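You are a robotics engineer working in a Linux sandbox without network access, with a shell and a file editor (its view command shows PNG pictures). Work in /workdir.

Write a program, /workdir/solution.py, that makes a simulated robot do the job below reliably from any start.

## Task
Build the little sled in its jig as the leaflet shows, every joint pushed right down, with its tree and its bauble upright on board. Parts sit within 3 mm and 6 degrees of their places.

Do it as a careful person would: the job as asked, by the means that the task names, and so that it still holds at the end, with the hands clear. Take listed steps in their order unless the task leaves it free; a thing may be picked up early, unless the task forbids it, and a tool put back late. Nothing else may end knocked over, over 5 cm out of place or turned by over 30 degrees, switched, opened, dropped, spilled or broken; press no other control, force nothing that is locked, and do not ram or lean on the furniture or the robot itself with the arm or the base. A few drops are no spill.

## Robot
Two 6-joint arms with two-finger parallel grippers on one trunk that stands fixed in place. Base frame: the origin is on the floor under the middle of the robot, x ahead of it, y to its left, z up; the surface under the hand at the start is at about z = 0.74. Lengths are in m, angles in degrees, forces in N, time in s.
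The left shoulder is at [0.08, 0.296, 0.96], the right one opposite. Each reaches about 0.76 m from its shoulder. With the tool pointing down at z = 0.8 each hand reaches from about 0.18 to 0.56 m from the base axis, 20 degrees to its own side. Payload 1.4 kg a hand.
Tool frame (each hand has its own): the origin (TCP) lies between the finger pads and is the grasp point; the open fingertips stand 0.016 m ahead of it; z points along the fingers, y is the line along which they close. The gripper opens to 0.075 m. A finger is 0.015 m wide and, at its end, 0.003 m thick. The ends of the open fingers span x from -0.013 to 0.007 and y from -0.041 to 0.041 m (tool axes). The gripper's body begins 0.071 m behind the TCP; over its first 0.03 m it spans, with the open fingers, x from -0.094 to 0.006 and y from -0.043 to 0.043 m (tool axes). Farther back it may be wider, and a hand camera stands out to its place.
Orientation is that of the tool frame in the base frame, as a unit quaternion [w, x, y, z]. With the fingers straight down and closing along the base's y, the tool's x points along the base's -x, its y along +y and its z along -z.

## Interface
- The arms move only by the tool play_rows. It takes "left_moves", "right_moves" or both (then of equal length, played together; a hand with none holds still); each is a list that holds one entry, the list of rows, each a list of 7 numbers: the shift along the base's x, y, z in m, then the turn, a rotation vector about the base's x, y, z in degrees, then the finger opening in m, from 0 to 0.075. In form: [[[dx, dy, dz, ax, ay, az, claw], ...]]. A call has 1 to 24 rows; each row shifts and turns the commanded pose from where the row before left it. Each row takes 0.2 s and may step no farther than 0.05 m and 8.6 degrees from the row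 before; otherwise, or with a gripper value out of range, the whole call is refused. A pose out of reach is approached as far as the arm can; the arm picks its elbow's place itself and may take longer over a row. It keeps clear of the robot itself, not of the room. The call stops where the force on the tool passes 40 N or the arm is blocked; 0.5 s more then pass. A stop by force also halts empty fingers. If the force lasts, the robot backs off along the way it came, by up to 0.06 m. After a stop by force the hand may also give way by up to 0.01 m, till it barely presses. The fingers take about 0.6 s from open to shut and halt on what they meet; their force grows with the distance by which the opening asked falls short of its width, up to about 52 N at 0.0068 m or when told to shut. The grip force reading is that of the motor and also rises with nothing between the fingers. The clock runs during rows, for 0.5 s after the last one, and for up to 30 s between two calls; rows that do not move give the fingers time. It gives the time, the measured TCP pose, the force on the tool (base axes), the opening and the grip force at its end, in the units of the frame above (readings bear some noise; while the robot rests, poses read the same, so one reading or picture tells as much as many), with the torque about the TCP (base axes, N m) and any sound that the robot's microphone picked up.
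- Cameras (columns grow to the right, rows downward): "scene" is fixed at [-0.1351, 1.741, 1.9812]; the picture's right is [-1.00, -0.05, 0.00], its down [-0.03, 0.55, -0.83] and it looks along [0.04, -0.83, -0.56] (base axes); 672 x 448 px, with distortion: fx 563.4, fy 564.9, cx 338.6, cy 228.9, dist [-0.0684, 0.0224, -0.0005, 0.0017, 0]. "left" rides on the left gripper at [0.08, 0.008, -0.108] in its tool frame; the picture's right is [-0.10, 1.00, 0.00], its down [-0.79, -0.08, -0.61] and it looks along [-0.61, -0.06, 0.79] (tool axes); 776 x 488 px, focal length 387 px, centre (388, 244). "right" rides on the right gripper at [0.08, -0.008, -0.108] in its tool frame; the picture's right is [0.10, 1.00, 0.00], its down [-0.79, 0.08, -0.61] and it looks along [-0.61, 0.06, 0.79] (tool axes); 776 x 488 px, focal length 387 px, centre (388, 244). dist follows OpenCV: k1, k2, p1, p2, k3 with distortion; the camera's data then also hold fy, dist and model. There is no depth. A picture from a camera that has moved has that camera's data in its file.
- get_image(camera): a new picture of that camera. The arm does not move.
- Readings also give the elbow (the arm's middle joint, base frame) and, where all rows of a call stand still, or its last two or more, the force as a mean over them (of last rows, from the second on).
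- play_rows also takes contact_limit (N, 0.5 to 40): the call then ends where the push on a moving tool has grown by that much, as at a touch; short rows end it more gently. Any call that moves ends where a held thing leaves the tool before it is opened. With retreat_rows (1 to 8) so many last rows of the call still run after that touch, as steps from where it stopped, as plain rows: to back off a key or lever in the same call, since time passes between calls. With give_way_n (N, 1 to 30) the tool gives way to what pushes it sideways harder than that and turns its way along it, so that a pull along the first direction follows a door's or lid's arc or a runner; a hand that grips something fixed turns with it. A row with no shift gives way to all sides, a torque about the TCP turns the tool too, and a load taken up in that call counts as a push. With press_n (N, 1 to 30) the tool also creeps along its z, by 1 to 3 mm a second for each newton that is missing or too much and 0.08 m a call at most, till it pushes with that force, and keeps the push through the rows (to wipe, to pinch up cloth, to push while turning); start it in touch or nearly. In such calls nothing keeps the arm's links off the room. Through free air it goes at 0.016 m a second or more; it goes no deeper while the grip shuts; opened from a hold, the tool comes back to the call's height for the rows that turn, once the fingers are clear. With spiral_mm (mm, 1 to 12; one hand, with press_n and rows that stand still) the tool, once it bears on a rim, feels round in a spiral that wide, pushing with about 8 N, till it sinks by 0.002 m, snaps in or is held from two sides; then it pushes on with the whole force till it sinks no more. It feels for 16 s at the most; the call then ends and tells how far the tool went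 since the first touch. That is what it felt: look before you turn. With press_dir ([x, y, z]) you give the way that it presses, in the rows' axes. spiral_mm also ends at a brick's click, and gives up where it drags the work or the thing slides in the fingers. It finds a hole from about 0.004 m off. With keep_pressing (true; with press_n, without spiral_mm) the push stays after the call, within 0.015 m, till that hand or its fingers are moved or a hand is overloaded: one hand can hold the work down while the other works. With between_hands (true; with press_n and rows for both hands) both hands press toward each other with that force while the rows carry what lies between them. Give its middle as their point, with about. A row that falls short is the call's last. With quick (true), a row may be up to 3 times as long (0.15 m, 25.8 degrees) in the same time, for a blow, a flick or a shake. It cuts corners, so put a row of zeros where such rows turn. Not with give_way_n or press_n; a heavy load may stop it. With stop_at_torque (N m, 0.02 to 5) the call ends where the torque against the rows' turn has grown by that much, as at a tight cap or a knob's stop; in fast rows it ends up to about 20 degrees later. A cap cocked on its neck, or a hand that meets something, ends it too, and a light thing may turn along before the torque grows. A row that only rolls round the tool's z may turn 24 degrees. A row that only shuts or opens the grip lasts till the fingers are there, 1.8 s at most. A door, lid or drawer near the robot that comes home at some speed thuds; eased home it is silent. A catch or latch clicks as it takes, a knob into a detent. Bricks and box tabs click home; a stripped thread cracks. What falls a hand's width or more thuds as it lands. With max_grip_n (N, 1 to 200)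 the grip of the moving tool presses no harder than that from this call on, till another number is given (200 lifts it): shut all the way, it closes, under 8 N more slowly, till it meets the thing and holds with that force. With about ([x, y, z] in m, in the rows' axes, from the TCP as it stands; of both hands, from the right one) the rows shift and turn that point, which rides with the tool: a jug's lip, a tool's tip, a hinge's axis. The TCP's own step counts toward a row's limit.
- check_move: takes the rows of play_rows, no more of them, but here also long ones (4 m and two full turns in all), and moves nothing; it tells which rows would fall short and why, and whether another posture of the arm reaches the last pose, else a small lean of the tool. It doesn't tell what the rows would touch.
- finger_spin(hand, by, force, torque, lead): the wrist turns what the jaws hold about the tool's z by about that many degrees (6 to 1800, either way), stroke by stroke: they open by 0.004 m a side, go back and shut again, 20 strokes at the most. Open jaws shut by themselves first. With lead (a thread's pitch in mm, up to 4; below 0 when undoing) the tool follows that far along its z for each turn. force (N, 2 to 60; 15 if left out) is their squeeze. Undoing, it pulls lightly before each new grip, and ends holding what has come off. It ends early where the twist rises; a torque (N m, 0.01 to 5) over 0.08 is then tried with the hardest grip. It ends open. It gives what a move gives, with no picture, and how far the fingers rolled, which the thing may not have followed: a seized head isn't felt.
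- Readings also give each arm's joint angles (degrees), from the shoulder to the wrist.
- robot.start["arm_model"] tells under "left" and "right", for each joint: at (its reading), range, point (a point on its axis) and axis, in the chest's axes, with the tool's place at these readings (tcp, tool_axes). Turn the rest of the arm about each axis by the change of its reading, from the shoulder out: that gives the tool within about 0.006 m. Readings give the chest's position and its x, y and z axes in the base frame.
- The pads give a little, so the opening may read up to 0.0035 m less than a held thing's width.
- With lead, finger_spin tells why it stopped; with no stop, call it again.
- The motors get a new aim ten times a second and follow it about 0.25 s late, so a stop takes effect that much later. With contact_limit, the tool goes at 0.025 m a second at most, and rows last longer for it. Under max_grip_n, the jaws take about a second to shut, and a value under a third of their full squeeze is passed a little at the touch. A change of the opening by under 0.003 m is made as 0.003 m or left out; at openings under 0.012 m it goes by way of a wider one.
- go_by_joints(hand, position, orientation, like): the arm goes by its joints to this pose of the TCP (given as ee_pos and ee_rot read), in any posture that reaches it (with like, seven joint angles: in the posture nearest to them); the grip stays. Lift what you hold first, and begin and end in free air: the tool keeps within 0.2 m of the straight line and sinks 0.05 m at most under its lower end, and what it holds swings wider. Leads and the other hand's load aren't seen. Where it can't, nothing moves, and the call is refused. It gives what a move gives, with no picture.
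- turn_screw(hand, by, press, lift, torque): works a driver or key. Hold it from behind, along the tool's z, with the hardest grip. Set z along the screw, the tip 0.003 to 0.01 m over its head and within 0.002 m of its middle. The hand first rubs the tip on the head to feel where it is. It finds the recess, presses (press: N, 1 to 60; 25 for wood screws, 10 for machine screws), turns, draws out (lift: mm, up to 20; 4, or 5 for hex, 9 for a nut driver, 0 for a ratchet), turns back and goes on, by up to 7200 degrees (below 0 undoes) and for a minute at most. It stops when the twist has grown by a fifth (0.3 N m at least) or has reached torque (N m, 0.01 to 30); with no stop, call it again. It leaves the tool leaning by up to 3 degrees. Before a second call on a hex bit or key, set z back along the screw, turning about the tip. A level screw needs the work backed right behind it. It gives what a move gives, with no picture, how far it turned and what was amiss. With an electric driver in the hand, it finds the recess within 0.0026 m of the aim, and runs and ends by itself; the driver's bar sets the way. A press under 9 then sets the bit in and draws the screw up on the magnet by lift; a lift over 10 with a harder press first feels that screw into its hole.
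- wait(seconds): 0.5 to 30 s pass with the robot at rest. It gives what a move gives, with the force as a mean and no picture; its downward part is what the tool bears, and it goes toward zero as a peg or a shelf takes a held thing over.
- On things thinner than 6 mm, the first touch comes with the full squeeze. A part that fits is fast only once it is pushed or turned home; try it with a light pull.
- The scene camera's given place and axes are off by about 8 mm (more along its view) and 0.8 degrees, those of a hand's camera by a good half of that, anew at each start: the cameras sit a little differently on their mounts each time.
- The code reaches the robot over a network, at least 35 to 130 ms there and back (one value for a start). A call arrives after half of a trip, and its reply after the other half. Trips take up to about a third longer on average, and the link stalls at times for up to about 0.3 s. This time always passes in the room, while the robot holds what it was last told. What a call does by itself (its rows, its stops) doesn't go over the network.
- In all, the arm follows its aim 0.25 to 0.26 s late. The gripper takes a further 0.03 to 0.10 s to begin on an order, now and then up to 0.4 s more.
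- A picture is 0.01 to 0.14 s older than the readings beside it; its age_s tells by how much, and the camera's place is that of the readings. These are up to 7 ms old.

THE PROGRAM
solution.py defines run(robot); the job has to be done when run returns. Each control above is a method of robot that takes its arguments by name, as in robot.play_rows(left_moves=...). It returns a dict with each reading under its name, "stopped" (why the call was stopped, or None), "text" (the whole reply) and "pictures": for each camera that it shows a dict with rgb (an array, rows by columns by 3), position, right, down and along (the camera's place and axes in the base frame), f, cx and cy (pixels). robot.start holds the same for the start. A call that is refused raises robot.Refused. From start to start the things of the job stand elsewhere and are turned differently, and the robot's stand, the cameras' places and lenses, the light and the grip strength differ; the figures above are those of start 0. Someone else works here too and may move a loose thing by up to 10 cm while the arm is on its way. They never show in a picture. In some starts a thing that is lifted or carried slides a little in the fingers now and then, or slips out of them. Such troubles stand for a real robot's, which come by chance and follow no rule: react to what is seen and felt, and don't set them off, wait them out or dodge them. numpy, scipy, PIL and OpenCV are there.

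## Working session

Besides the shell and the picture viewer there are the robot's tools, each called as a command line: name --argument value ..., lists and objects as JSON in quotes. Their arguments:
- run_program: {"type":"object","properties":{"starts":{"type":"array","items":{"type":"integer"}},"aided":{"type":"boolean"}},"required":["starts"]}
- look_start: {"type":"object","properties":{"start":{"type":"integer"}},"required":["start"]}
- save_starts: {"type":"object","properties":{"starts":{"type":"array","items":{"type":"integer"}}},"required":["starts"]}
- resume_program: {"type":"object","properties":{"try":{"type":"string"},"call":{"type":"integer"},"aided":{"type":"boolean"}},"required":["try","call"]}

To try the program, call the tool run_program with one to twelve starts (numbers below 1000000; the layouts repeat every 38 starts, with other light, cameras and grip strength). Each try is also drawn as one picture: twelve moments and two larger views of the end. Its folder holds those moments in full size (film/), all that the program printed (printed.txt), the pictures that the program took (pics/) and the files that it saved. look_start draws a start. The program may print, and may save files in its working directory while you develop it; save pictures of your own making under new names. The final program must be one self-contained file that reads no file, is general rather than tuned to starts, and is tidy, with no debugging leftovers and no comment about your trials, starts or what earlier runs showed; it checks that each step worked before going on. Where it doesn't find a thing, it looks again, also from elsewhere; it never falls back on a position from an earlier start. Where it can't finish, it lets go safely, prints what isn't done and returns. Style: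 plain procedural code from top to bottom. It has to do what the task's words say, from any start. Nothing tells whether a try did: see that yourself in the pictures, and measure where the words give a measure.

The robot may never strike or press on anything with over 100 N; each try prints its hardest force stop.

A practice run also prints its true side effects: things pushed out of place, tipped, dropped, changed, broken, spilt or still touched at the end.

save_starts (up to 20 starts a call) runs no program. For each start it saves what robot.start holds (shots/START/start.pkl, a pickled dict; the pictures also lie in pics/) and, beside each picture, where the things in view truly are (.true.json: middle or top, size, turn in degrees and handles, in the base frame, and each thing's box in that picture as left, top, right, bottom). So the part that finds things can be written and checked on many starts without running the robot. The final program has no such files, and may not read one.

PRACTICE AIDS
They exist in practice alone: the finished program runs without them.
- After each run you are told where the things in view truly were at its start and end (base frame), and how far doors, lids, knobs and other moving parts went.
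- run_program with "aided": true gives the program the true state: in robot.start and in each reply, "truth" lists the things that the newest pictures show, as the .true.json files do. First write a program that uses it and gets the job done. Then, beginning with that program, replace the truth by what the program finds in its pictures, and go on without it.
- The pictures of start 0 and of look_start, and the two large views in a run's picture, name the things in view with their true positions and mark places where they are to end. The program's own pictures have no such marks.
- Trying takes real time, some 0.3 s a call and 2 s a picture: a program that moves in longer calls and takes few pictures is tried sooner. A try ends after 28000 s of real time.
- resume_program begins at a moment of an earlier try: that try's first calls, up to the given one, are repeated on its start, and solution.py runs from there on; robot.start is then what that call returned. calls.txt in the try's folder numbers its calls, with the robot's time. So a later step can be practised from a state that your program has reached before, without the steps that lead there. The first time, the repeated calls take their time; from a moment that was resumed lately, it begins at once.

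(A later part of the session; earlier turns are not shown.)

View /tmp/ends.jpg

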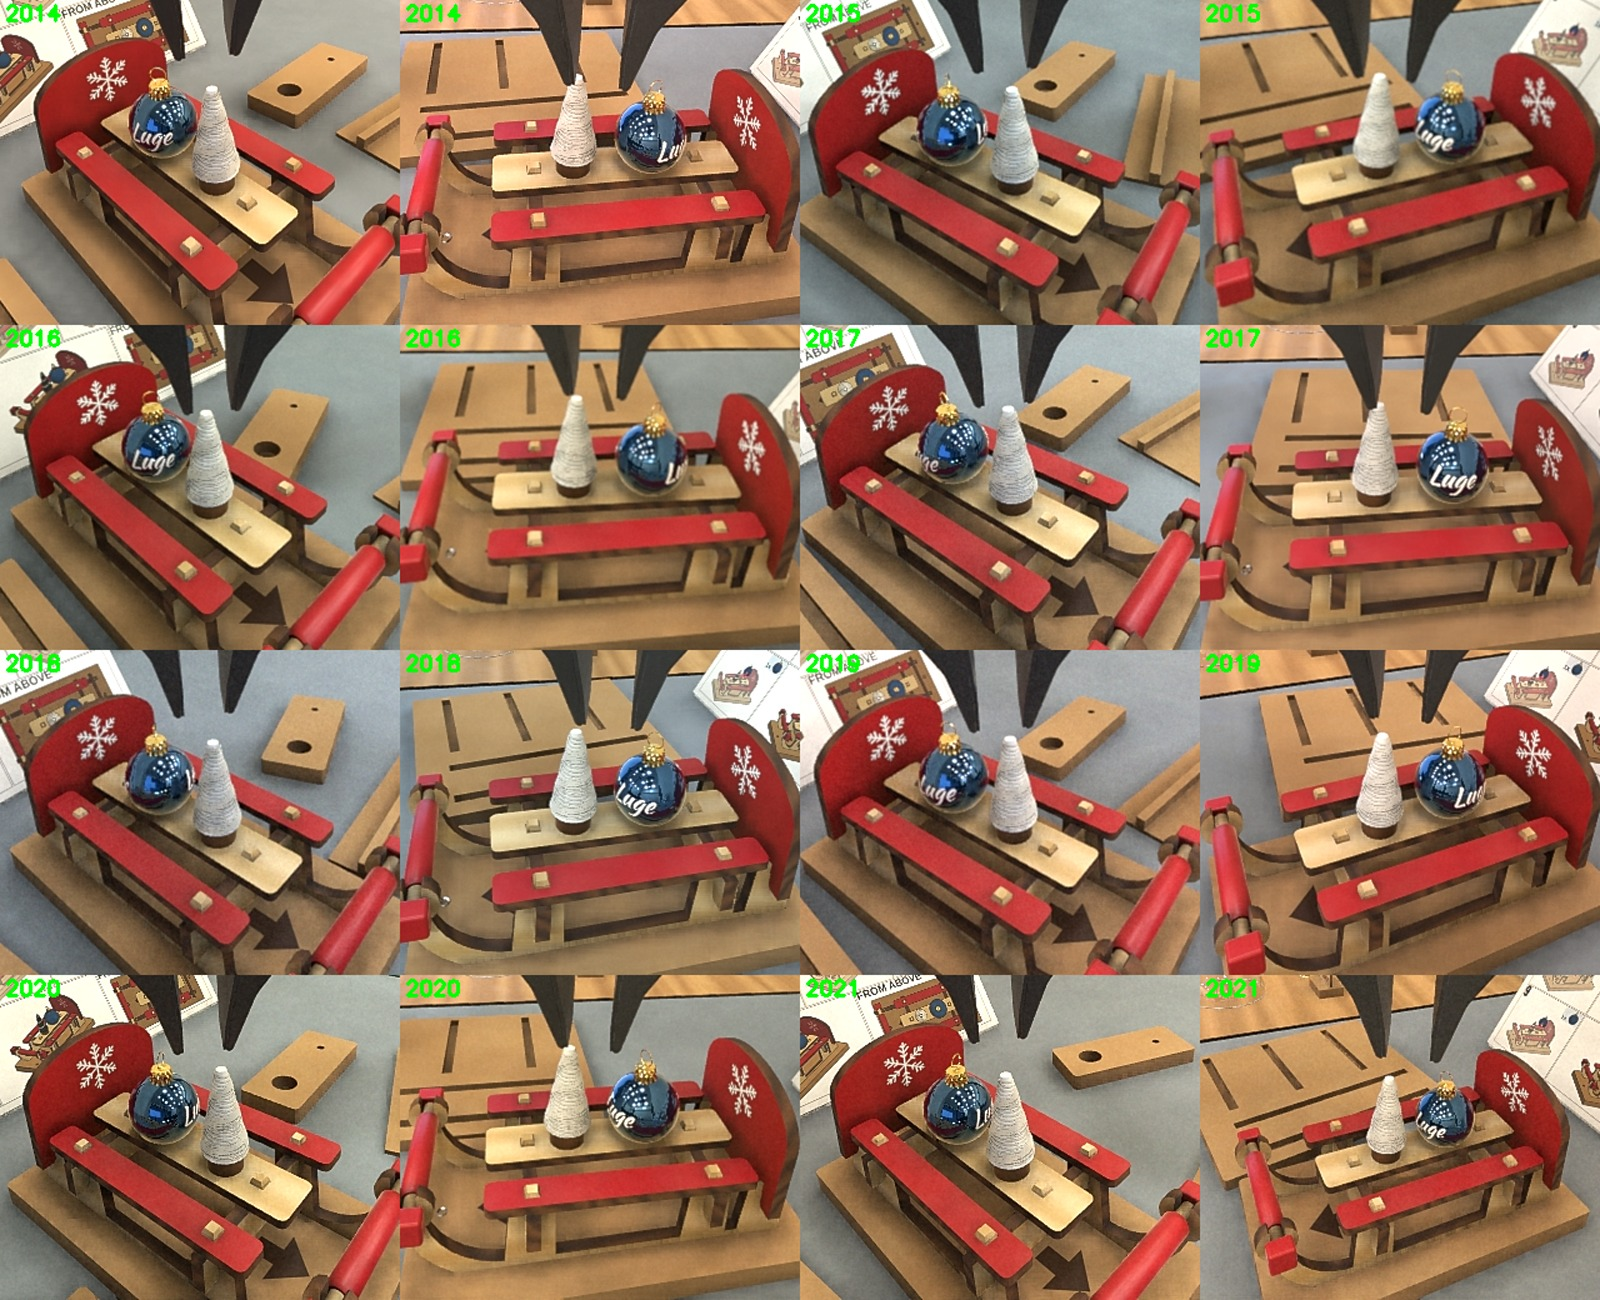

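```bash
cd /workdir && cp solution.py final_v3.py && sed -n 1,700p solution.py
```

```text
"""Builds the little sled in its jig, in the order of the leaflet.

The hand cameras do all the measuring: the edges of known shapes are fitted to their pictures,
which places the hands, the loose parts and the part in the fingers relative to the jig.
World frame: the origin is on the table under the sled's deck, x to the sled's rear, z up.
Lengths are in metres (shapes are drawn in millimetres), angles in degrees.
"""
import re
from itertools import islice, product

import cv2
import numpy as np
from scipy.linalg import block_diag
from scipy.optimize import least_squares
from scipy.spatial import cKDTree
from scipy.spatial.distance import cdist
from scipy.spatial.transform import Rotation

MM = 0.001
UP = np.array([0.0, 0.0, 1.0])


# ---------------------------------------------------------------- poses

def turn(x=0.0, y=0.0, z=0.0):
    """Rotation matrix for a rotation vector in degrees."""
    return Rotation.from_rotvec([x, y, z], degrees=True).as_matrix()


def turn_of(R):
    return Rotation.from_matrix(R).as_rotvec(degrees=True)


def pose(p=(0, 0, 0), R=np.eye(3)):
    T = np.eye(4)
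    T[:3, :3], T[:3, 3] = R, p
    return T


def at(x=0.0, y=0.0, z=0.0, yaw=0.0):
    """Level pose from millimetres and degrees."""
    return pose(np.array([x, y, z]) * MM, turn(z=yaw))


def inv(T):
    return np.linalg.inv(T)


def apply(T, points):
    return np.asarray(points) @ T[:3, :3].T + T[:3, 3]


def twist(v):
    """Pose for a small shift (m) and turn (degrees)."""
    return pose(v[:3], turn(*v[3:]))


def twist_of(T):
    return np.r_[T[:3, 3], turn_of(T[:3, :3])]


def shifted(T, shift):
    return pose(T[:3, 3] + shift, T[:3, :3])


def gap(A, B):
    """Shift and turn, in the outer axes, that take pose A to pose B."""
    return np.r_[B[:3, 3] - A[:3, 3], turn_of(B[:3, :3] @ A[:3, :3].T)]


def norm(v):
    return np.linalg.norm(v, axis=-1)


def unit(v):
    return v / (norm(v)[..., None] + 1e-12)


def heading(v):
    return np.degrees(np.arctan2(v[1], v[0]))


def spread(shift, angle, lift=None, tilt=None):
    """Standard deviations of a pose, from millimetres and degrees."""
    lift, tilt = shift if lift is None else lift, angle if tilt is None else tilt
    return np.array([shift * MM, shift * MM, lift * MM, tilt, tilt, angle]) + 1e-7


# ---------------------------------------------------------------- shapes
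# A shape holds points on its edges, each with the edge's direction, the normals and finishes of
# its two faces and its kind, and a list of solids for occlusion and clearance.

BOARD, BOARD_SIDE, PLY, BURNT, RED, YARN, GOLD, BLACK, PAPER = range(9)
TONE = np.array([0.7, 0.4, 0.55, 0.25, 0.55, 0.55, 0.55, 0.2, 0.9])
RIDGE, GROOVE, SMOOTH = range(3)
AXES = {"z": np.eye(3), "y": turn(x=90), "x": np.array([[0.0, 0, 1], [1, 0, 0], [0, 1, 0]])}
CELLS_PER_MM = 4


def arc(x, y, radius, start, end, count, radius_y=None):
    a = np.radians(np.linspace(start, end, count))
    return list(zip(x + radius * np.cos(a), y + (radius_y or radius) * np.sin(a)))


def disc(x, y, radius):
    return arc(x, y, radius, 0, 345, 24)


def rectangle(x, y, length, width, radius=0):
    corners = ((1, 1, 0), (-1, 1, 90), (-1, -1, 180), (1, -1, 270))
    return [point for sx, sy, a in corners
            for point in arc(x + sx * (length / 2 - radius), y + sy * (width / 2 - radius), radius, a, a + 90,
                             5 if radius else 1)]


def edge_rows(start, end, normal_a, normal_b, kind, finish_a, finish_b, step=2.0):
    start, end = np.array(start, float), np.array(end, float)
    count = int(norm(end - start) / step + 0.7)
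    return [[*(start + (i + 0.5) / count * (end - start)), *unit(end - start), *normal_a, *normal_b,
             kind, finish_a, finish_b] for i in range(count)]


def make_shape(rows, solids=(), axis="z"):
    rows, A = np.array(rows).reshape(-1, 15), AXES[axis]
    return {"point": rows[:, :3] @ A.T * MM, "along": rows[:, 3:6] @ A.T, "a": rows[:, 6:9] @ A.T,
            "b": rows[:, 9:12] @ A.T, "kind": rows[:, 12].astype(int), "finish": rows[:, 13:].astype(int),
            "solids": list(solids)}


def solid(rings, low, high, axis="z"):
    """An extruded outline with holes, as a map of the signed distance to that outline."""
    rings = [np.array(ring, float) for ring in rings]
    corner, far = rings[0].min(0) - 1, rings[0].max(0) + 1
    mask = np.zeros(((far - corner)[::-1] * CELLS_PER_MM + 2).astype(int), np.uint8)
    cv2.fillPoly(mask, [np.round((ring - corner) * CELLS_PER_MM * 16).astype(np.int32) for ring in rings], 1, shift=4)
    depth = cv2.distanceTransform(1 - mask, cv2.DIST_L2, 5) - cv2.distanceTransform(mask, cv2.DIST_L2, 5)
    return {"T": pose(R=AXES[axis]), "low": np.r_[corner, low] * MM, "high": np.r_[far, high] * MM,
            "depth": depth * (MM / CELLS_PER_MM)}


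def prism(outline, low, high, axis, face, side, holes=(), ends=(0, 1), walls=True, filled=True):
    rows = []
    for index, ring in enumerate([outline, *holes]):
        P = np.array(ring, float)
        if (cv2.contourArea(P.astype(np.float32), True) > 0) == (index > 0):
            P = P[::-1]
        Q = np.roll(P, -1, 0)
        along = np.c_[unit(Q - P), np.zeros(len(P))]
        out = np.cross(along, UP)
        for i in range(len(P)):
            for end in ends:
                z = (low, high)[end]
                rows += edge_rows([*P[i], z], [*Q[i], z], UP * (2 * end - 1), out[i], RIDGE, face, side)
            if walls:
                kind = SMOOTH if along[i] @ along[i - 1] > 0.85 else RIDGE if out[i - 1] @ along[i] < 0 else GROOVE
                rows += edge_rows([*P[i], low], [*P[i], high], out[i - 1], out[i], kind, side, side)
    return make_shape(rows, [solid([outline, *holes], low, high, axis)] if filled else [], axis)


def cone(low, high, radius_low, radius_high, finish, ends=(0, 1), slices=1):
    rows, ring = [], np.c_[arc(0, 0, 1, 0, 350, 36), np.zeros(36)]
    out = unit(unit(ring + np.roll(ring, -1, 0)) + UP * (radius_low - radius_high) / (high - low))
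    rims = ring * radius_low + UP * low, ring * radius_high + UP * high
    for i in range(36):
        rows += edge_rows(rims[0][i], rims[1][i], out[i - 1], out[i], SMOOTH, finish, finish)
        for end in ends:
            rows += edge_rows(rims[end][i], rims[end][(i + 1) % 36], UP * (2 * end - 1), out[i], RIDGE, finish, finish,
                              step=1.5)
    z = np.linspace(low, high, slices + 1)
    radii = np.interp((z[1:] + z[:-1]) / 2, (low, high), (radius_low, radius_high))
    return make_shape(rows, [solid([disc(0, 0, r)], z[i], z[i + 1]) for i, r in enumerate(radii)])


def joined(*shapes):
    shape = {key: np.concatenate([s[key] for s in shapes]) for key in shapes[0] if key != "solids"}
    return {**shape, "solids": [body for s in shapes for body in s["solids"]]}


def board(outline, height, holes=()):
    return joined(prism(outline, 0, height, "z", BOARD, BOARD_SIDE, holes, ends=(1,), walls=False),
                  prism(outline, 0, height, "z", BOARD_SIDE, PLY, ends=(0,), walls=False, filled=False))


def notch(middle, mouth, bottom):
    lip = mouth + 2.1 * np.sign(bottom - mouth)
    return [(middle + 6.2, mouth), (middle + 4.15, lip), (middle + 4.15, bottom),
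            (middle - 4.15, bottom), (middle - 4.15, lip), (middle - 6.2, mouth)]


POST, BACK_POST, FORK, GAUGE, PEG = 52.5, 89.5, -115.5, 40.0, 42.0
TREE_HOLE, BAUBLE_HOLE, BALL = -28.0, 20.0, 22.5
FEET = [(55, 0), *notch(GAUGE, 0, 10), *notch(-GAUGE, 0, 10), (-55, 0)]


def runner_shape():
    outline = [(BACK_POST + 12.6, 0)]
    for x in (BACK_POST, POST, -POST):
        outline += [(x + 12.6, 12), (x + 12.6, 50), *notch(x, 50, 40), (x - 12.6, 50), (x - 16, 12)]
    outline += arc(-65.5, 56, 44, -99, -166.5, 8)[:-1] + arc(FORK, 56, 12.5, -55, 70, 8)
    outline += [(FORK + 4.25, 52), (FORK - 4.25, 52)] + arc(FORK, 56, 12.5, 110, 245, 8)
    return prism(outline + arc(-65.5, 56, 56, -168, -90, 11)[1:], -4, 4, "y", PLY, BURNT)


def bearer_shape():
    pegs = [joined(prism(rectangle(0, y, 8, 8), 22, 29.5, "z", PLY, PLY, ends=()),
                   prism(rectangle(0, y, 5.5, 5.5), 29.5, 32, "z", PLY, PLY, ends=(1,), walls=False))
            for y in (-PEG, 0, PEG)]
    return joined(prism(FEET + [(-55, 22), (55, 22)], -4, 4, "x", PLY, BURNT), *pegs)


def slat_shape(width, finish, holes=()):
    holes = [rectangle(-POST, 0, 8.3, 8.3), rectangle(POST, 0, 8.3, 8.3), *holes]
    return prism(rectangle(0, 0, 155, width, 4.4), 0, 6, "z", finish, BURNT, holes)


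def tow_bar_shape():
    ends = [joined(prism(disc(0, 0, 3.9), *sorted((s * 34, s * 46)), "y", PLY, PLY, ends=()),
                   prism(rectangle(0, 0, 15.8, 15.8), *sorted((s * 46, s * 58)), "y", RED, RED)) for s in (-1, 1)]
    return joined(prism(disc(0, 0, 6.6), -33.7, 33.7, "y", RED, RED), *ends)


def bauble_shape():
    """The origin is the middle of the ball. Its outline depends on the view and is added later; the rim
    mirrors the room, so the ball looks a little smaller than it is."""
    shape = cone(21.5, 30, 6.3, 6.3, GOLD, ends=(1,))
    for z in np.arange(-BALL, BALL, 5):
        shape["solids"].append(solid([disc(0, 0, np.sqrt(BALL ** 2 - (z + 2.5) ** 2) - 0.8)], z, z + 5))
    shape["solids"].append(solid([disc(0, 0, 1.5)], 30, 41))
    return {**shape, "ball": 0.965 * BALL * MM}


def jig_shape():
    slots = [rectangle(3.8, y, 197.2, 8.2) for y in (-GAUGE, GAUGE)]
    arrow = [(-86, 0), (-66, -17.5), (-66, -6), (-50, -6), (-50, 6), (-66, 6), (-66, 17.5)]
    return joined(board(rectangle(-3, 0, 246.1, 136.2, 5), 16, slots),
                  prism(arrow, 16, 16.1, "z", BURNT, BOARD, ends=(1,), walls=False, filled=False))


def rack_shape():
    slots = [rectangle(x, 42, 9.4, 111.8) for x in (65, -15, -85)] + [rectangle(6.5, y, 197.5, 9.4) for y in (-85, -40)]
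    return board(rectangle(0, 0, 241, 211, 5), 11, slots)


def slat_rest_shape():
    rails = [prism(rectangle(x, 0, 8, 170), 4, 13, "z", BOARD, BOARD_SIDE, ends=(1,)) for x in (-39, 39)]
    return joined(board(rectangle(0, 0, 130, 170), 4), *rails)


def leaflet_shape():
    """The leaflet leans back on its stand; the origin is the middle of its foot."""
    corners, face = [(0, -210, 4), (0, 210, 4), (150, 210, 265), (150, -210, 265)], unit(np.array([-261.0, 0, 150]))
    rows = [row for a, b in zip(corners, corners[1:] + corners[:1])
            for row in edge_rows(a, b, face, unit(np.cross(np.subtract(b, a), face)), RIDGE, PAPER, PAPER, 8)]
    return make_shape(rows, [solid([[(-2, 0), (150, 265), (190, 0)]], -210, 210, "y")])


def make_shapes():
    return {
        "leaflet": leaflet_shape(),
        "jig": jig_shape(), "rack": rack_shape(), "slat rest": slat_rest_shape(),
        "ornament rack": board(rectangle(0, 0, 58, 138, 4), 16, [disc(0, 38, 12), disc(0, -40, 4)]),
        "runner": runner_shape(), "bearer": bearer_shape(),
        "wide slat": slat_shape(32, PLY, [disc(TREE_HOLE, 0, 3.2), disc(BAUBLE_HOLE, 0, 10.3)]),
        "narrow slat": slat_shape(20, RED),
        "backrest": prism(FEET + arc(0, 49.6, 55, 180, 0, 25, 30.4), -4, 4, "x", RED, BURNT),
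        "tow bar": tow_bar_shape(),
        "tree": joined(cone(0, 10, 3, 3, PLY, ends=(0,)), cone(10, 22, 10.5, 10.5, BURNT, ends=(0,)),
                       cone(22, 75, 14, 3.2, YARN, slices=6)),
        "bauble": bauble_shape(),
    }


def depth_at(body, xy):
    cell = ((xy - body["low"][:2]) * (CELLS_PER_MM / MM) + 0.5).astype(int)
    rows, columns = body["depth"].shape
    return body["depth"][cell[..., 1].clip(0, rows - 1), cell[..., 0].clip(0, columns - 1)]


def bounds_of(shape):
    corners = np.array([body["T"][:3, :3] @ body[end] for body in shape["solids"] for end in ("low", "high")])
    return corners.min(0), corners.max(0)


def distance_to(shape, T, points, limit=0.04):
    """Signed distance from points to a shape at pose T, up to a limit."""
    result, local = np.full(len(points), limit), apply(inv(T), points)
    low, high = bounds_of(shape)
    near = np.flatnonzero(((local > low - limit) & (local < high + limit)).all(1))
    for body in shape["solids"] if len(near) else ():
        P = local[near] @ body["T"][:3, :3]
        beyond = np.maximum(body["low"] - P, P - body["high"])
        flat, outside = depth_at(body, P[:, :2]), norm(beyond[:, :2].clip(0))
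        d = np.c_[np.where(outside > 0, np.hypot(flat, outside), flat), beyond[:, 2]]
        result[near] = np.minimum(result[near], norm(d.clip(0)) + d.max(1).clip(None, 0))
    return result


def hidden_by(shape, T, points):
    """Which points (camera frame) lie behind or inside a shape at pose T."""
    hidden, steps = np.zeros(len(points), bool), (np.arange(20) + 0.5) / 20
    for body in shape["solids"]:
        M = inv(T @ body["T"])
        eye, ray = M[:3, 3], points @ M[:3, :3].T + 1e-12
        t0, t1 = (body["low"] + 0.15 * MM - eye) / ray, (body["high"] - 0.15 * MM - eye) / ray
        enter, leave = np.minimum(t0, t1).max(1).clip(0), np.maximum(t0, t1).min(1).clip(None, 0.998)
        k = np.flatnonzero((enter < leave) & ~hidden)
        if not len(k):
            continue
        t = enter[k, None] + (leave - enter)[k, None] * steps
        hidden[k] = (depth_at(body, eye[:2] + t[..., None] * ray[k, None, :2]) < -0.4 * MM).any(1)
    return hidden


# ---------------------------------------------------------------- what the program knows
# THINGS: name -> kind, world pose "T", its uncertainty "sd", and for a held thing "hand" and its
# pose "in_hand". ARMS: hand -> arm model, calibration, last readings and the grip's world pose "T".

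SHAPES, THINGS, ARMS, STATE = {}, {}, {}, {}
HANDS = ("left", "right")


def other_than(hand):
    return HANDS[1 - HANDS.index(hand)]


def add_thing(name, kind, T, sd):
    THINGS[name] = {"kind": kind, "shape": SHAPES[kind], "T": T, "sd": sd, "hand": None}


def place_of(name):
    thing = THINGS[name]
    return ARMS[thing["hand"]]["T"] @ thing["in_hand"] if thing["hand"] else thing["T"]


# ---------------------------------------------------------------- the gripper, in its own frame
# The origin lies between the pads, 16 mm behind the middle of the fingertips; the axes are the tool's.

FINGER_Z = np.array([16, 10.5, 2, -6, -14, -20.6, -27, -37.8, -47, -62])
FINGER_THICKNESS = np.array([2.8, 4.1, 5.55, 6.95, 8.85, 11.65, 14.2, 18.75, 22.85, 26])


def finger_back(z):
    return -5 - (16 - z) * 0.933


def finger_shape(width):
    """The fingers' edges that the hand's own camera sees against the background."""
    rows = []
    for s in (-1, 1):
        y, inward = s * width / MM / 2, np.array([0, -s, 0])
        rows += edge_rows((5, y, 16), (-5, y, 16), inward, UP, RIDGE, BLACK, BLACK, 1)
        rows += edge_rows((-5, y, 16), (finger_back(-4), y, -4), inward, (-0.73, 0, 0.68), RIDGE, BLACK, BLACK, 1)
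        outer = np.c_[np.full(8, 5), y + s * FINGER_THICKNESS[:8], FINGER_Z[:8]]
        for a, b in zip(outer, outer[1:]):
            rows += edge_rows(a, b, (1, 0, 0), -inward, RIDGE, BLACK, BLACK, 1)
< truncated lines 356-419 >
...]).clip(0, 0.9)
    u = unit(np.cross(sight, (0, 1, 0)))
    out = np.cos(a) * u + np.sin(a) * np.cross(sight, u)
    return centre - sight * radius * ratio + out * radius * np.sqrt(1 - ratio ** 2), np.cross(sight, out), out


def visible_edges(view, shape, T, blockers=(), masked=True):
    """The edge points in view of a shape at T (camera frame): points, picture normals, brighter side."""
    P, R = apply(T, shape["point"]), T[:3, :3]
    a, b, along = shape["a"] @ R.T, shape["b"] @ R.T, shape["along"] @ R.T
    sees_a, sees_b = (a * P).sum(1) < 0, (b * P).sum(1) < 0
    keep = np.choose(shape["kind"], [sees_a | sees_b, sees_a & sees_b, sees_a ^ sees_b])
    both, tone = sees_a & sees_b, TONE[shape["finish"]]
    rise = np.where(both, tone[:, 1] - tone[:, 0], 0.47 - np.where(sees_a, tone[:, 0], tone[:, 1]))
    toward = np.where(both[:, None], b - a, a + b) * (np.sign(rise) * (abs(rise) > 0.15))[:, None]
    P, along, toward = P[keep], along[keep], toward[keep]
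    if "ball" in shape:
        P, along, toward = ball_outline(shape["ball"], T[:3, 3])
    k = np.flatnonzero(P[:, 2] > 0.03)
    uv, size = pixels(view, P[k]), np.array(view["free"].shape[::-1])
    k = k[((uv > 3) & (uv < size - 4)).all(1)]
    if masked:
        uv = pixels(view, P[k]).round().astype(int)
        k = k[view["free"][uv[:, 1], uv[:, 0]]]
    for other, T_other in [(shape, T), *blockers]:
        k = k[~hidden_by(other, T_other, P[k])] if len(k) else k
    k = k[norm(np.cross(unit(P[k]), along[k])) > 0.25]
    P, uv = P[k], pixels(view, P[k])
    normal = unit(pixels(view, P + along[k] * MM) - uv)[:, ::-1] * (-1, 1)
    return P, normal, np.sign(((pixels(view, P + toward[k] * MM) - uv) * normal).sum(1))


def edge_peaks(picture, uv, normal, brighter, reach, keep=5):
    """Offsets (px) and strengths (0 to 1) of the strongest edges along each normal."""
    s, profile = np.arange(-reach - 1, reach + 1.1, 0.5), 0
    for aside in (-1.5, 0, 1.5):
        q = (uv[:, None] + aside * normal[:, None, ::-1] * (1, -1) + s[:, None] * normal[:, None]).astype(np.float32)
        colours = cv2.remap(picture, q[..., 0], q[..., 1], cv2.INTER_LINEAR, borderMode=cv2.BORDER_REPLICATE)
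        profile = profile + colours / 3
    step = profile[:, 2:] - profile[:, :-2]
    slope = norm(step)
    before, here, after = slope[:, :-2], slope[:, 1:-1], slope[:, 2:]
    strength = ((here >= after) & (here > before)) * np.clip((here - 0.008) / 0.03, 0, 1)
    strength *= np.where(step[:, 1:-1, 0] * brighter[:, None] < 0, 0.15, 1)
    offset = s[2:-2] + 0.25 * ((before - after) / np.minimum(before - 2 * here + after, -1e-9)).clip(-1, 1)
    best = np.argsort(-strength * (1 + here), 1)[:, :keep]
    return np.take_along_axis(offset, best, 1), np.take_along_axis(strength, best, 1)


def pixel_rows(view, P, normal, frame):
    """How far each edge point moves along its normal per twist (m, degrees) of a frame (camera axes)."""
    g = np.c_[normal, -(normal * P[:, :2]).sum(1) / P[:, 2]] * (view["f"] / P[:, 2:])
    return np.c_[g @ frame[:3, :3], np.radians(np.cross(P - frame[:3, 3], g) @ frame[:3, :3])]


def solve_edges(rows, offset, strength, prior, so_far, widths):
    """The twists that draw the edge points onto the peaks: step, inlier weights, information."""
    step = np.zeros(len(prior))
    for width in widths:
        pull = strength * np.exp(-0.5 * ((offset - (rows @ step)[:, None]) / width) ** 2)
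        total = pull.sum(1)
        target, weight = (pull * offset).sum(1) / (total + 1e-12), total / (total + 0.15)
        weighted = rows.T * (weight / (8 * width ** 2))
        information = weighted @ rows
        step = np.linalg.solve(information + prior, weighted @ target - prior @ so_far)
    return step, np.minimum(total * 1.5, 1), information


WIDE = ((26, (12, 10, 8, 8)), (16, (7, 6, 5, 4)), (10, (4, 3, 2.5, 2)), (5, (1.5, 1.2, 1, 1)), (3, (1, 0.8, 0.8)))
NEAR, FINE = WIDE[2:], WIDE[3:]


def fit_camera_mount(hand, views):
    """Places the camera on its gripper from the outline of the fingers."""
    arm, so_far, prior = ARMS[hand], np.zeros(6), np.diag(spread(4, 0.4) ** -2)
    for reach, widths in WIDE[:1] + WIDE:
        rows, peaks, T = [], [], inv(arm["camera"])
        for view in views:
            P, normal, brighter = visible_edges(view, finger_shape(view["width"]), T, masked=False)
            rows.append(-pixel_rows(view, P, normal, np.eye(4)))
            peaks.append(edge_peaks(view["smooth"], pixels(view, P), normal, brighter, reach))
        step, inlier, _ = solve_edges(np.vstack(rows), *np.concatenate(peaks, 1), prior, so_far, widths)
        arm["camera"], so_far = arm["camera"] @ twist(step), so_far + step
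    for view in views:
        mask_fingers(view)
    return inlier.mean()


def edges_in_sight(view, name, places, grips):
    """The edge points of a thing that neither other things nor the other gripper hide."""
    to_camera, other = inv(camera_of(view)), other_than(view["hand"])
    scene = {n: (THINGS[n]["shape"], to_camera @ T) for n, T in places.items()}
    P, normal, brighter = visible_edges(view, *scene[name], [scene[n] for n in scene if n != name])
    k = ~behind_gripper(other, to_camera @ grips.get(other, view["other"]), P)
    return P[k], normal[k], brighter[k]


def fit(views, names, stages=NEAR):
    """Moves the views and the named things, within their uncertainties, till the edges match the
    pictures. Returns for each thing the share of its edge points that match, and their number."""
    column = [slice(6 * i, 6 * i + 6) for i in range(len(views) + len(names))]
    of_thing, of_hand = dict(zip(names, column[len(views):])), {v["hand"]: c for v, c in zip(views, column)}
    prior = block_diag(*[inv(view["prior"]) for view in views], *[np.diag(THINGS[name]["sd"] ** -2) for name in names])
    so_far, result = np.zeros(len(prior)), {name: (0.0, 0) for name in names}
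    for reach, widths in stages:
        rows, peaks, owners = [], [], []
        grips = {view["hand"]: view["T"] for view in views if view["joints"] is ARMS[view["hand"]]["joints"]}
        places = {name: grips.get(t["hand"], ARMS[t["hand"]]["T"]) @ t["in_hand"] if t["hand"] else t["T"]
                  for name, t in THINGS.items()}
        for (view, of_view), name in product(zip(views, column), names):
            P, normal, brighter = edges_in_sight(view, name, places, grips if view["hand"] in grips else {})
            if len(P) < 5:
                continue
            holder, to_camera, J = THINGS[name]["hand"], inv(camera_of(view)), np.zeros((len(P), len(prior)))
            frame = places[name] @ inv(THINGS[name]["in_hand"]) if holder else pose(places[name][:3, 3])
            J[:, of_thing[name]] = pixel_rows(view, P, normal, to_camera @ frame)
            if holder in of_hand:
                J[:, of_hand[holder]] = J[:, of_thing[name]]
            J[:, of_view] -= pixel_rows(view, P, normal, to_camera @ view["T"])
            rows.append(J)
            picture = view["plain" if name == "tree" else "smooth"]
            peaks.append(edge_peaks(picture, pixels(view, P), normal, brighter, reach))
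            owners += [name] * len(P)
        if not rows:
            return result
        step, inlier, information = solve_edges(np.vstack(rows), *np.concatenate(peaks, 1), prior, so_far, widths)
        so_far += step
        for view, of_view in zip(views, column):
            view["T"] = view["T"] @ twist(step[of_view])
        for name in names:
            thing, move = THINGS[name], twist(step[of_thing[name]])
            if thing["hand"]:
                thing["in_hand"] = move @ thing["in_hand"]
            else:
                thing["T"] = pose(thing["T"][:3, 3]) @ move @ pose(R=thing["T"][:3, :3])
    covariance = inv(information + prior)
    for view, of_view in zip(views, column):
        view["covariance"] = covariance[of_view, of_view]
    for name in names:
        mine = inlier[np.array(owners) == name]
        result[name] = (mine.mean() if len(mine) else 0.0, len(mine))
    return result


def behind_gripper(hand, T, points):
    """Which points (camera frame) the gripper at T hides."""
    balls = gripper_balls(ARMS[hand]["width"])
    centres, distance = apply(T, balls[:, :3]), norm(points)[:, None]
    along = np.clip(unit(points) @ centres.T, 0, distance)
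    miss = (centres ** 2).sum(1) - 2 * along * (unit(points) @ centres.T) + along ** 2
    return (miss < (balls[:, 3] + 1.2 * MM) ** 2).any(1)


# ---------------------------------------------------------------- the arms
# Joints: turn, shoulder, elbow, wrist pitch, wrist side, roll. An arm's readings miss the true grip
# by a "bias" that a Kalman filter learns from the pictures: a shift of the shoulder, a twist of the
# tool, joint offsets, sag under gravity and a passing error in each joint.

SHOULDERS = {"left": np.array([0.06, 0.3, 0.96]), "right": np.array([0.06, -0.3, 0.96])}
LINKS = np.array([(0, 0, 0), (0.02, 0, 0), (0, 0, 0.264), (0.245, 0, 0.06), (0.074, 0, 0), (0, 0, 0)])
JOINT_AXES = np.eye(3)[[2, 1, 1, 1, 2, 0]]
JOINT_SIGNS = {"left": (-1, 1, 1, 1, 1, -1), "right": (1, 1, 1, 1, -1, 1)}
TOOL = pose((0.1663, 0, -0.044), turn(y=90))
LIMITS = np.array([(-140, 140), (-88, 118), (-62, 85), (-88, 88), (-88, 88), (-118, 118)])
STIFFNESS, FLEX, SLACK = np.array([80, 80, 80, 10, 10, 10]), 0.075, np.array([0.15, 0.35, 0.25, 0.2, 0.2, 0.25])
SHIFT, TWIST, OFFSET, SAG, PASSING = slice(0, 3), slice(3, 9), slice(9, 15), slice(15, 21), slice(21, 27)
BIAS_SD = np.r_[[0.008] * 3, [0.005] * 3, [2.0] * 3, 1.5, [1.0] * 5, [0.3] * 6, [0.15] * 3, [0.3] * 3]


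def joint_frames(hand, q):
    frames = [pose(SHOULDERS[hand])]
    for link, R in zip(LINKS, Rotation.from_rotvec(JOINT_AXES * q[:, None], degrees=True).as_matrix()):
        frames.append(frames[-1] @ pose(link, R))
    return np.array(frames[1:] + [frames[-1] @ TOOL])


def joints_for(hand, T):
    """Joint angles for tool poses in the base frame, and how many degrees the tightest joint has left."""
    W = T @ inv(TOOL)
    x, y, z = np.moveaxis(W[..., :3, 3] - SHOULDERS[hand], -1, 0)
    yaw = np.arctan2(y, x)
    c, s = np.cos(yaw)[..., None], np.sin(yaw)[..., None]
    ahead, aside = c * W[..., 0, :3] + s * W[..., 1, :3], c * W[..., 1, :3] - s * W[..., 0, :3]
    pitch = np.arctan2(-W[..., 2, 0], ahead[..., 0])
    out, up = np.hypot(x, y) - LINKS[1, 0] - LINKS[4, 0] * np.cos(pitch), z + LINKS[4, 0] * np.sin(pitch)
    upper, fore = norm(LINKS[2:4])
    bend = np.arccos(((out ** 2 + up ** 2 - upper ** 2 - fore ** 2) / (2 * upper * fore)).clip(-1, 1))
    shoulder = np.arctan2(out, up) - np.arctan2(fore * np.sin(bend), upper + fore * np.cos(bend))
    elbow = bend - np.arctan2(LINKS[3, 0], LINKS[3, 2])
    q = np.degrees(np.stack([yaw, shoulder, elbow, pitch - shoulder - elbow, np.arcsin(aside[..., 0].clip(-1, 1)),
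                             np.arctan2(-aside[..., 2], aside[..., 1])], -1))
    return q, np.minimum(q - LIMITS[:, 0], LIMITS[:, 1] - q).min(-1)


def joint_errors(hand, q, bias):
    frames = joint_frames(hand, q)
    masses = ((2, 1.0, frames[2, :3, 3]), (3, 0.8, frames[3, :3, 3]), (6, 0.8, apply(frames[5], (0.06, 0, 0))))
    load = [sum(mass * np.cross(p - frames[i, :3, 3], -9.8 * UP) @ frames[i, :3, :3] @ JOINT_AXES[i]
                for last, mass, p in masses if i < last) for i in range(6)]
    return bias[OFFSET] + bias[SAG] * load + bias[PASSING]


def true_pose(hand, q, bias):
    T = joint_frames(hand, q + joint_errors(hand, q, bias))[-1]
    return STATE["base"] @ shifted(T, bias[SHIFT]) @ twist(bias[TWIST])


def rough_joints(hand, T):
    """Joints and their margin for world poses of the grip, with the joint errors of the present posture."""
    arm = ARMS[hand]
    q, margin = joints_for(hand, pose(-arm["bias"][SHIFT]) @ inv(STATE["base"]) @ T @ inv(twist(arm["bias"][TWIST])))
    q = q - joint_errors(hand, arm["joints"], arm["bias"])
    return q, np.minimum(margin, np.minimum(q - LIMITS[:, 0], LIMITS[:, 1] - q).min(-1))


def posture_for(hand, T):
    """What the joints read when the grip is at the world pose T."""
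    arm, q = ARMS[hand], rough_joints(hand, T)[0]
    return q + joint_errors(hand, arm["joints"], arm["bias"]) - joint_errors(hand, q, arm["bias"])


def reading_for(hand, T):
    return joint_frames(hand, posture_for(hand, T))[-1]


def bias_rows(hand, q):
    bias = ARMS[hand]["bias"]
    back = inv(true_pose(hand, q, bias))
    return np.array([twist_of(back @ true_pose(hand, q, bias + step)) / step.max() for step in np.diag(BIAS_SD) / 20]).T


def learn(view):
    """Takes the fitted pose of a view's hand into its arm's bias."""
    hand, arm = view["hand"], ARMS[view["hand"]]
    J = bias_rows(hand, view["joints"])
    prior = J @ arm["covariance"] @ J.T
    gain = arm["covariance"] @ J.T @ inv(prior)
    for _ in range(2):
        arm["bias"] = arm["bias"] + gain @ twist_of(inv(true_pose(hand, view["joints"], arm["bias"])) @ view["T"])
    arm["covariance"] = arm["covariance"] - gain @ (prior - view["covariance"]) @ gain.T
    arm["T"] = true_pose(hand, arm["joints"], arm["bias"])


def forget(hand, q_before, q):
    """The passing errors fade as the arm moves."""
    arm, kept = ARMS[hand], np.ones(len(BIAS_SD))
    kept[PASSING] = np.exp(-(norm(q - q_before) + 0.3) / 20)
    arm["bias"] = arm["bias"] * kept
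    arm["covariance"] = arm["covariance"] * np.outer(kept, kept) + np.diag((1 - kept ** 2) * BIAS_SD ** 2)


def read_pose(hand, reply):
    q = (np.delete(reply[hand + "_joint angles"], 2) - (0, 0, 90, 0, 90, 0)) * JOINT_SIGNS[hand]
    return pose(reply[hand + "_ee_pos"], joint_frames(hand, q)[-1, :3, :3])


def take_readings(reply):
    """A loaded joint bends beyond its motor, by a share of what that motor lags behind its command."""
    for hand, arm in ARMS.items():
        read = read_pose(hand, reply)
        q = (1 + FLEX) * joints_for(hand, read)[0] - FLEX * joints_for(hand, arm["aim"])[0]
        forget(hand, arm.get("joints", q), q)
        arm.update(read=read, joints=q, T=true_pose(hand, q, arm["bias"]), width=reply[hand + "_width"],
                   squeeze=reply[hand + "_finger_force"],
                   force=STATE["base"][:3, :3] @ reply.get(hand + "_mean force", reply[hand + "_contact_force"]))


def set_up(robot):
    SHAPES.update(make_shapes())
    STATE.update(robot=robot, base=pose(-TABLE * UP), built={})
    for hand in HANDS:
        ARMS[hand] = {"bias": np.zeros(len(BIAS_SD)), "covariance": np.diag(BIAS_SD ** 2), "claw": OPEN,
                      "aim": read_pose(hand, robot.start), "holds": None, "adrift": False}
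    take_readings(robot.start)
    for hand, arm in ARMS.items():
        picture = robot.start["pictures"][hand]
        axes = Rotation.from_matrix(np.array([picture[key] for key in ("right", "down", "along")]).T).as_matrix()
        arm["camera"] = inv(arm["read"]) @ pose(picture["position"], axes)


def expect(view):
    """Puts a view where its arm's readings and bias say that it was taken."""
```

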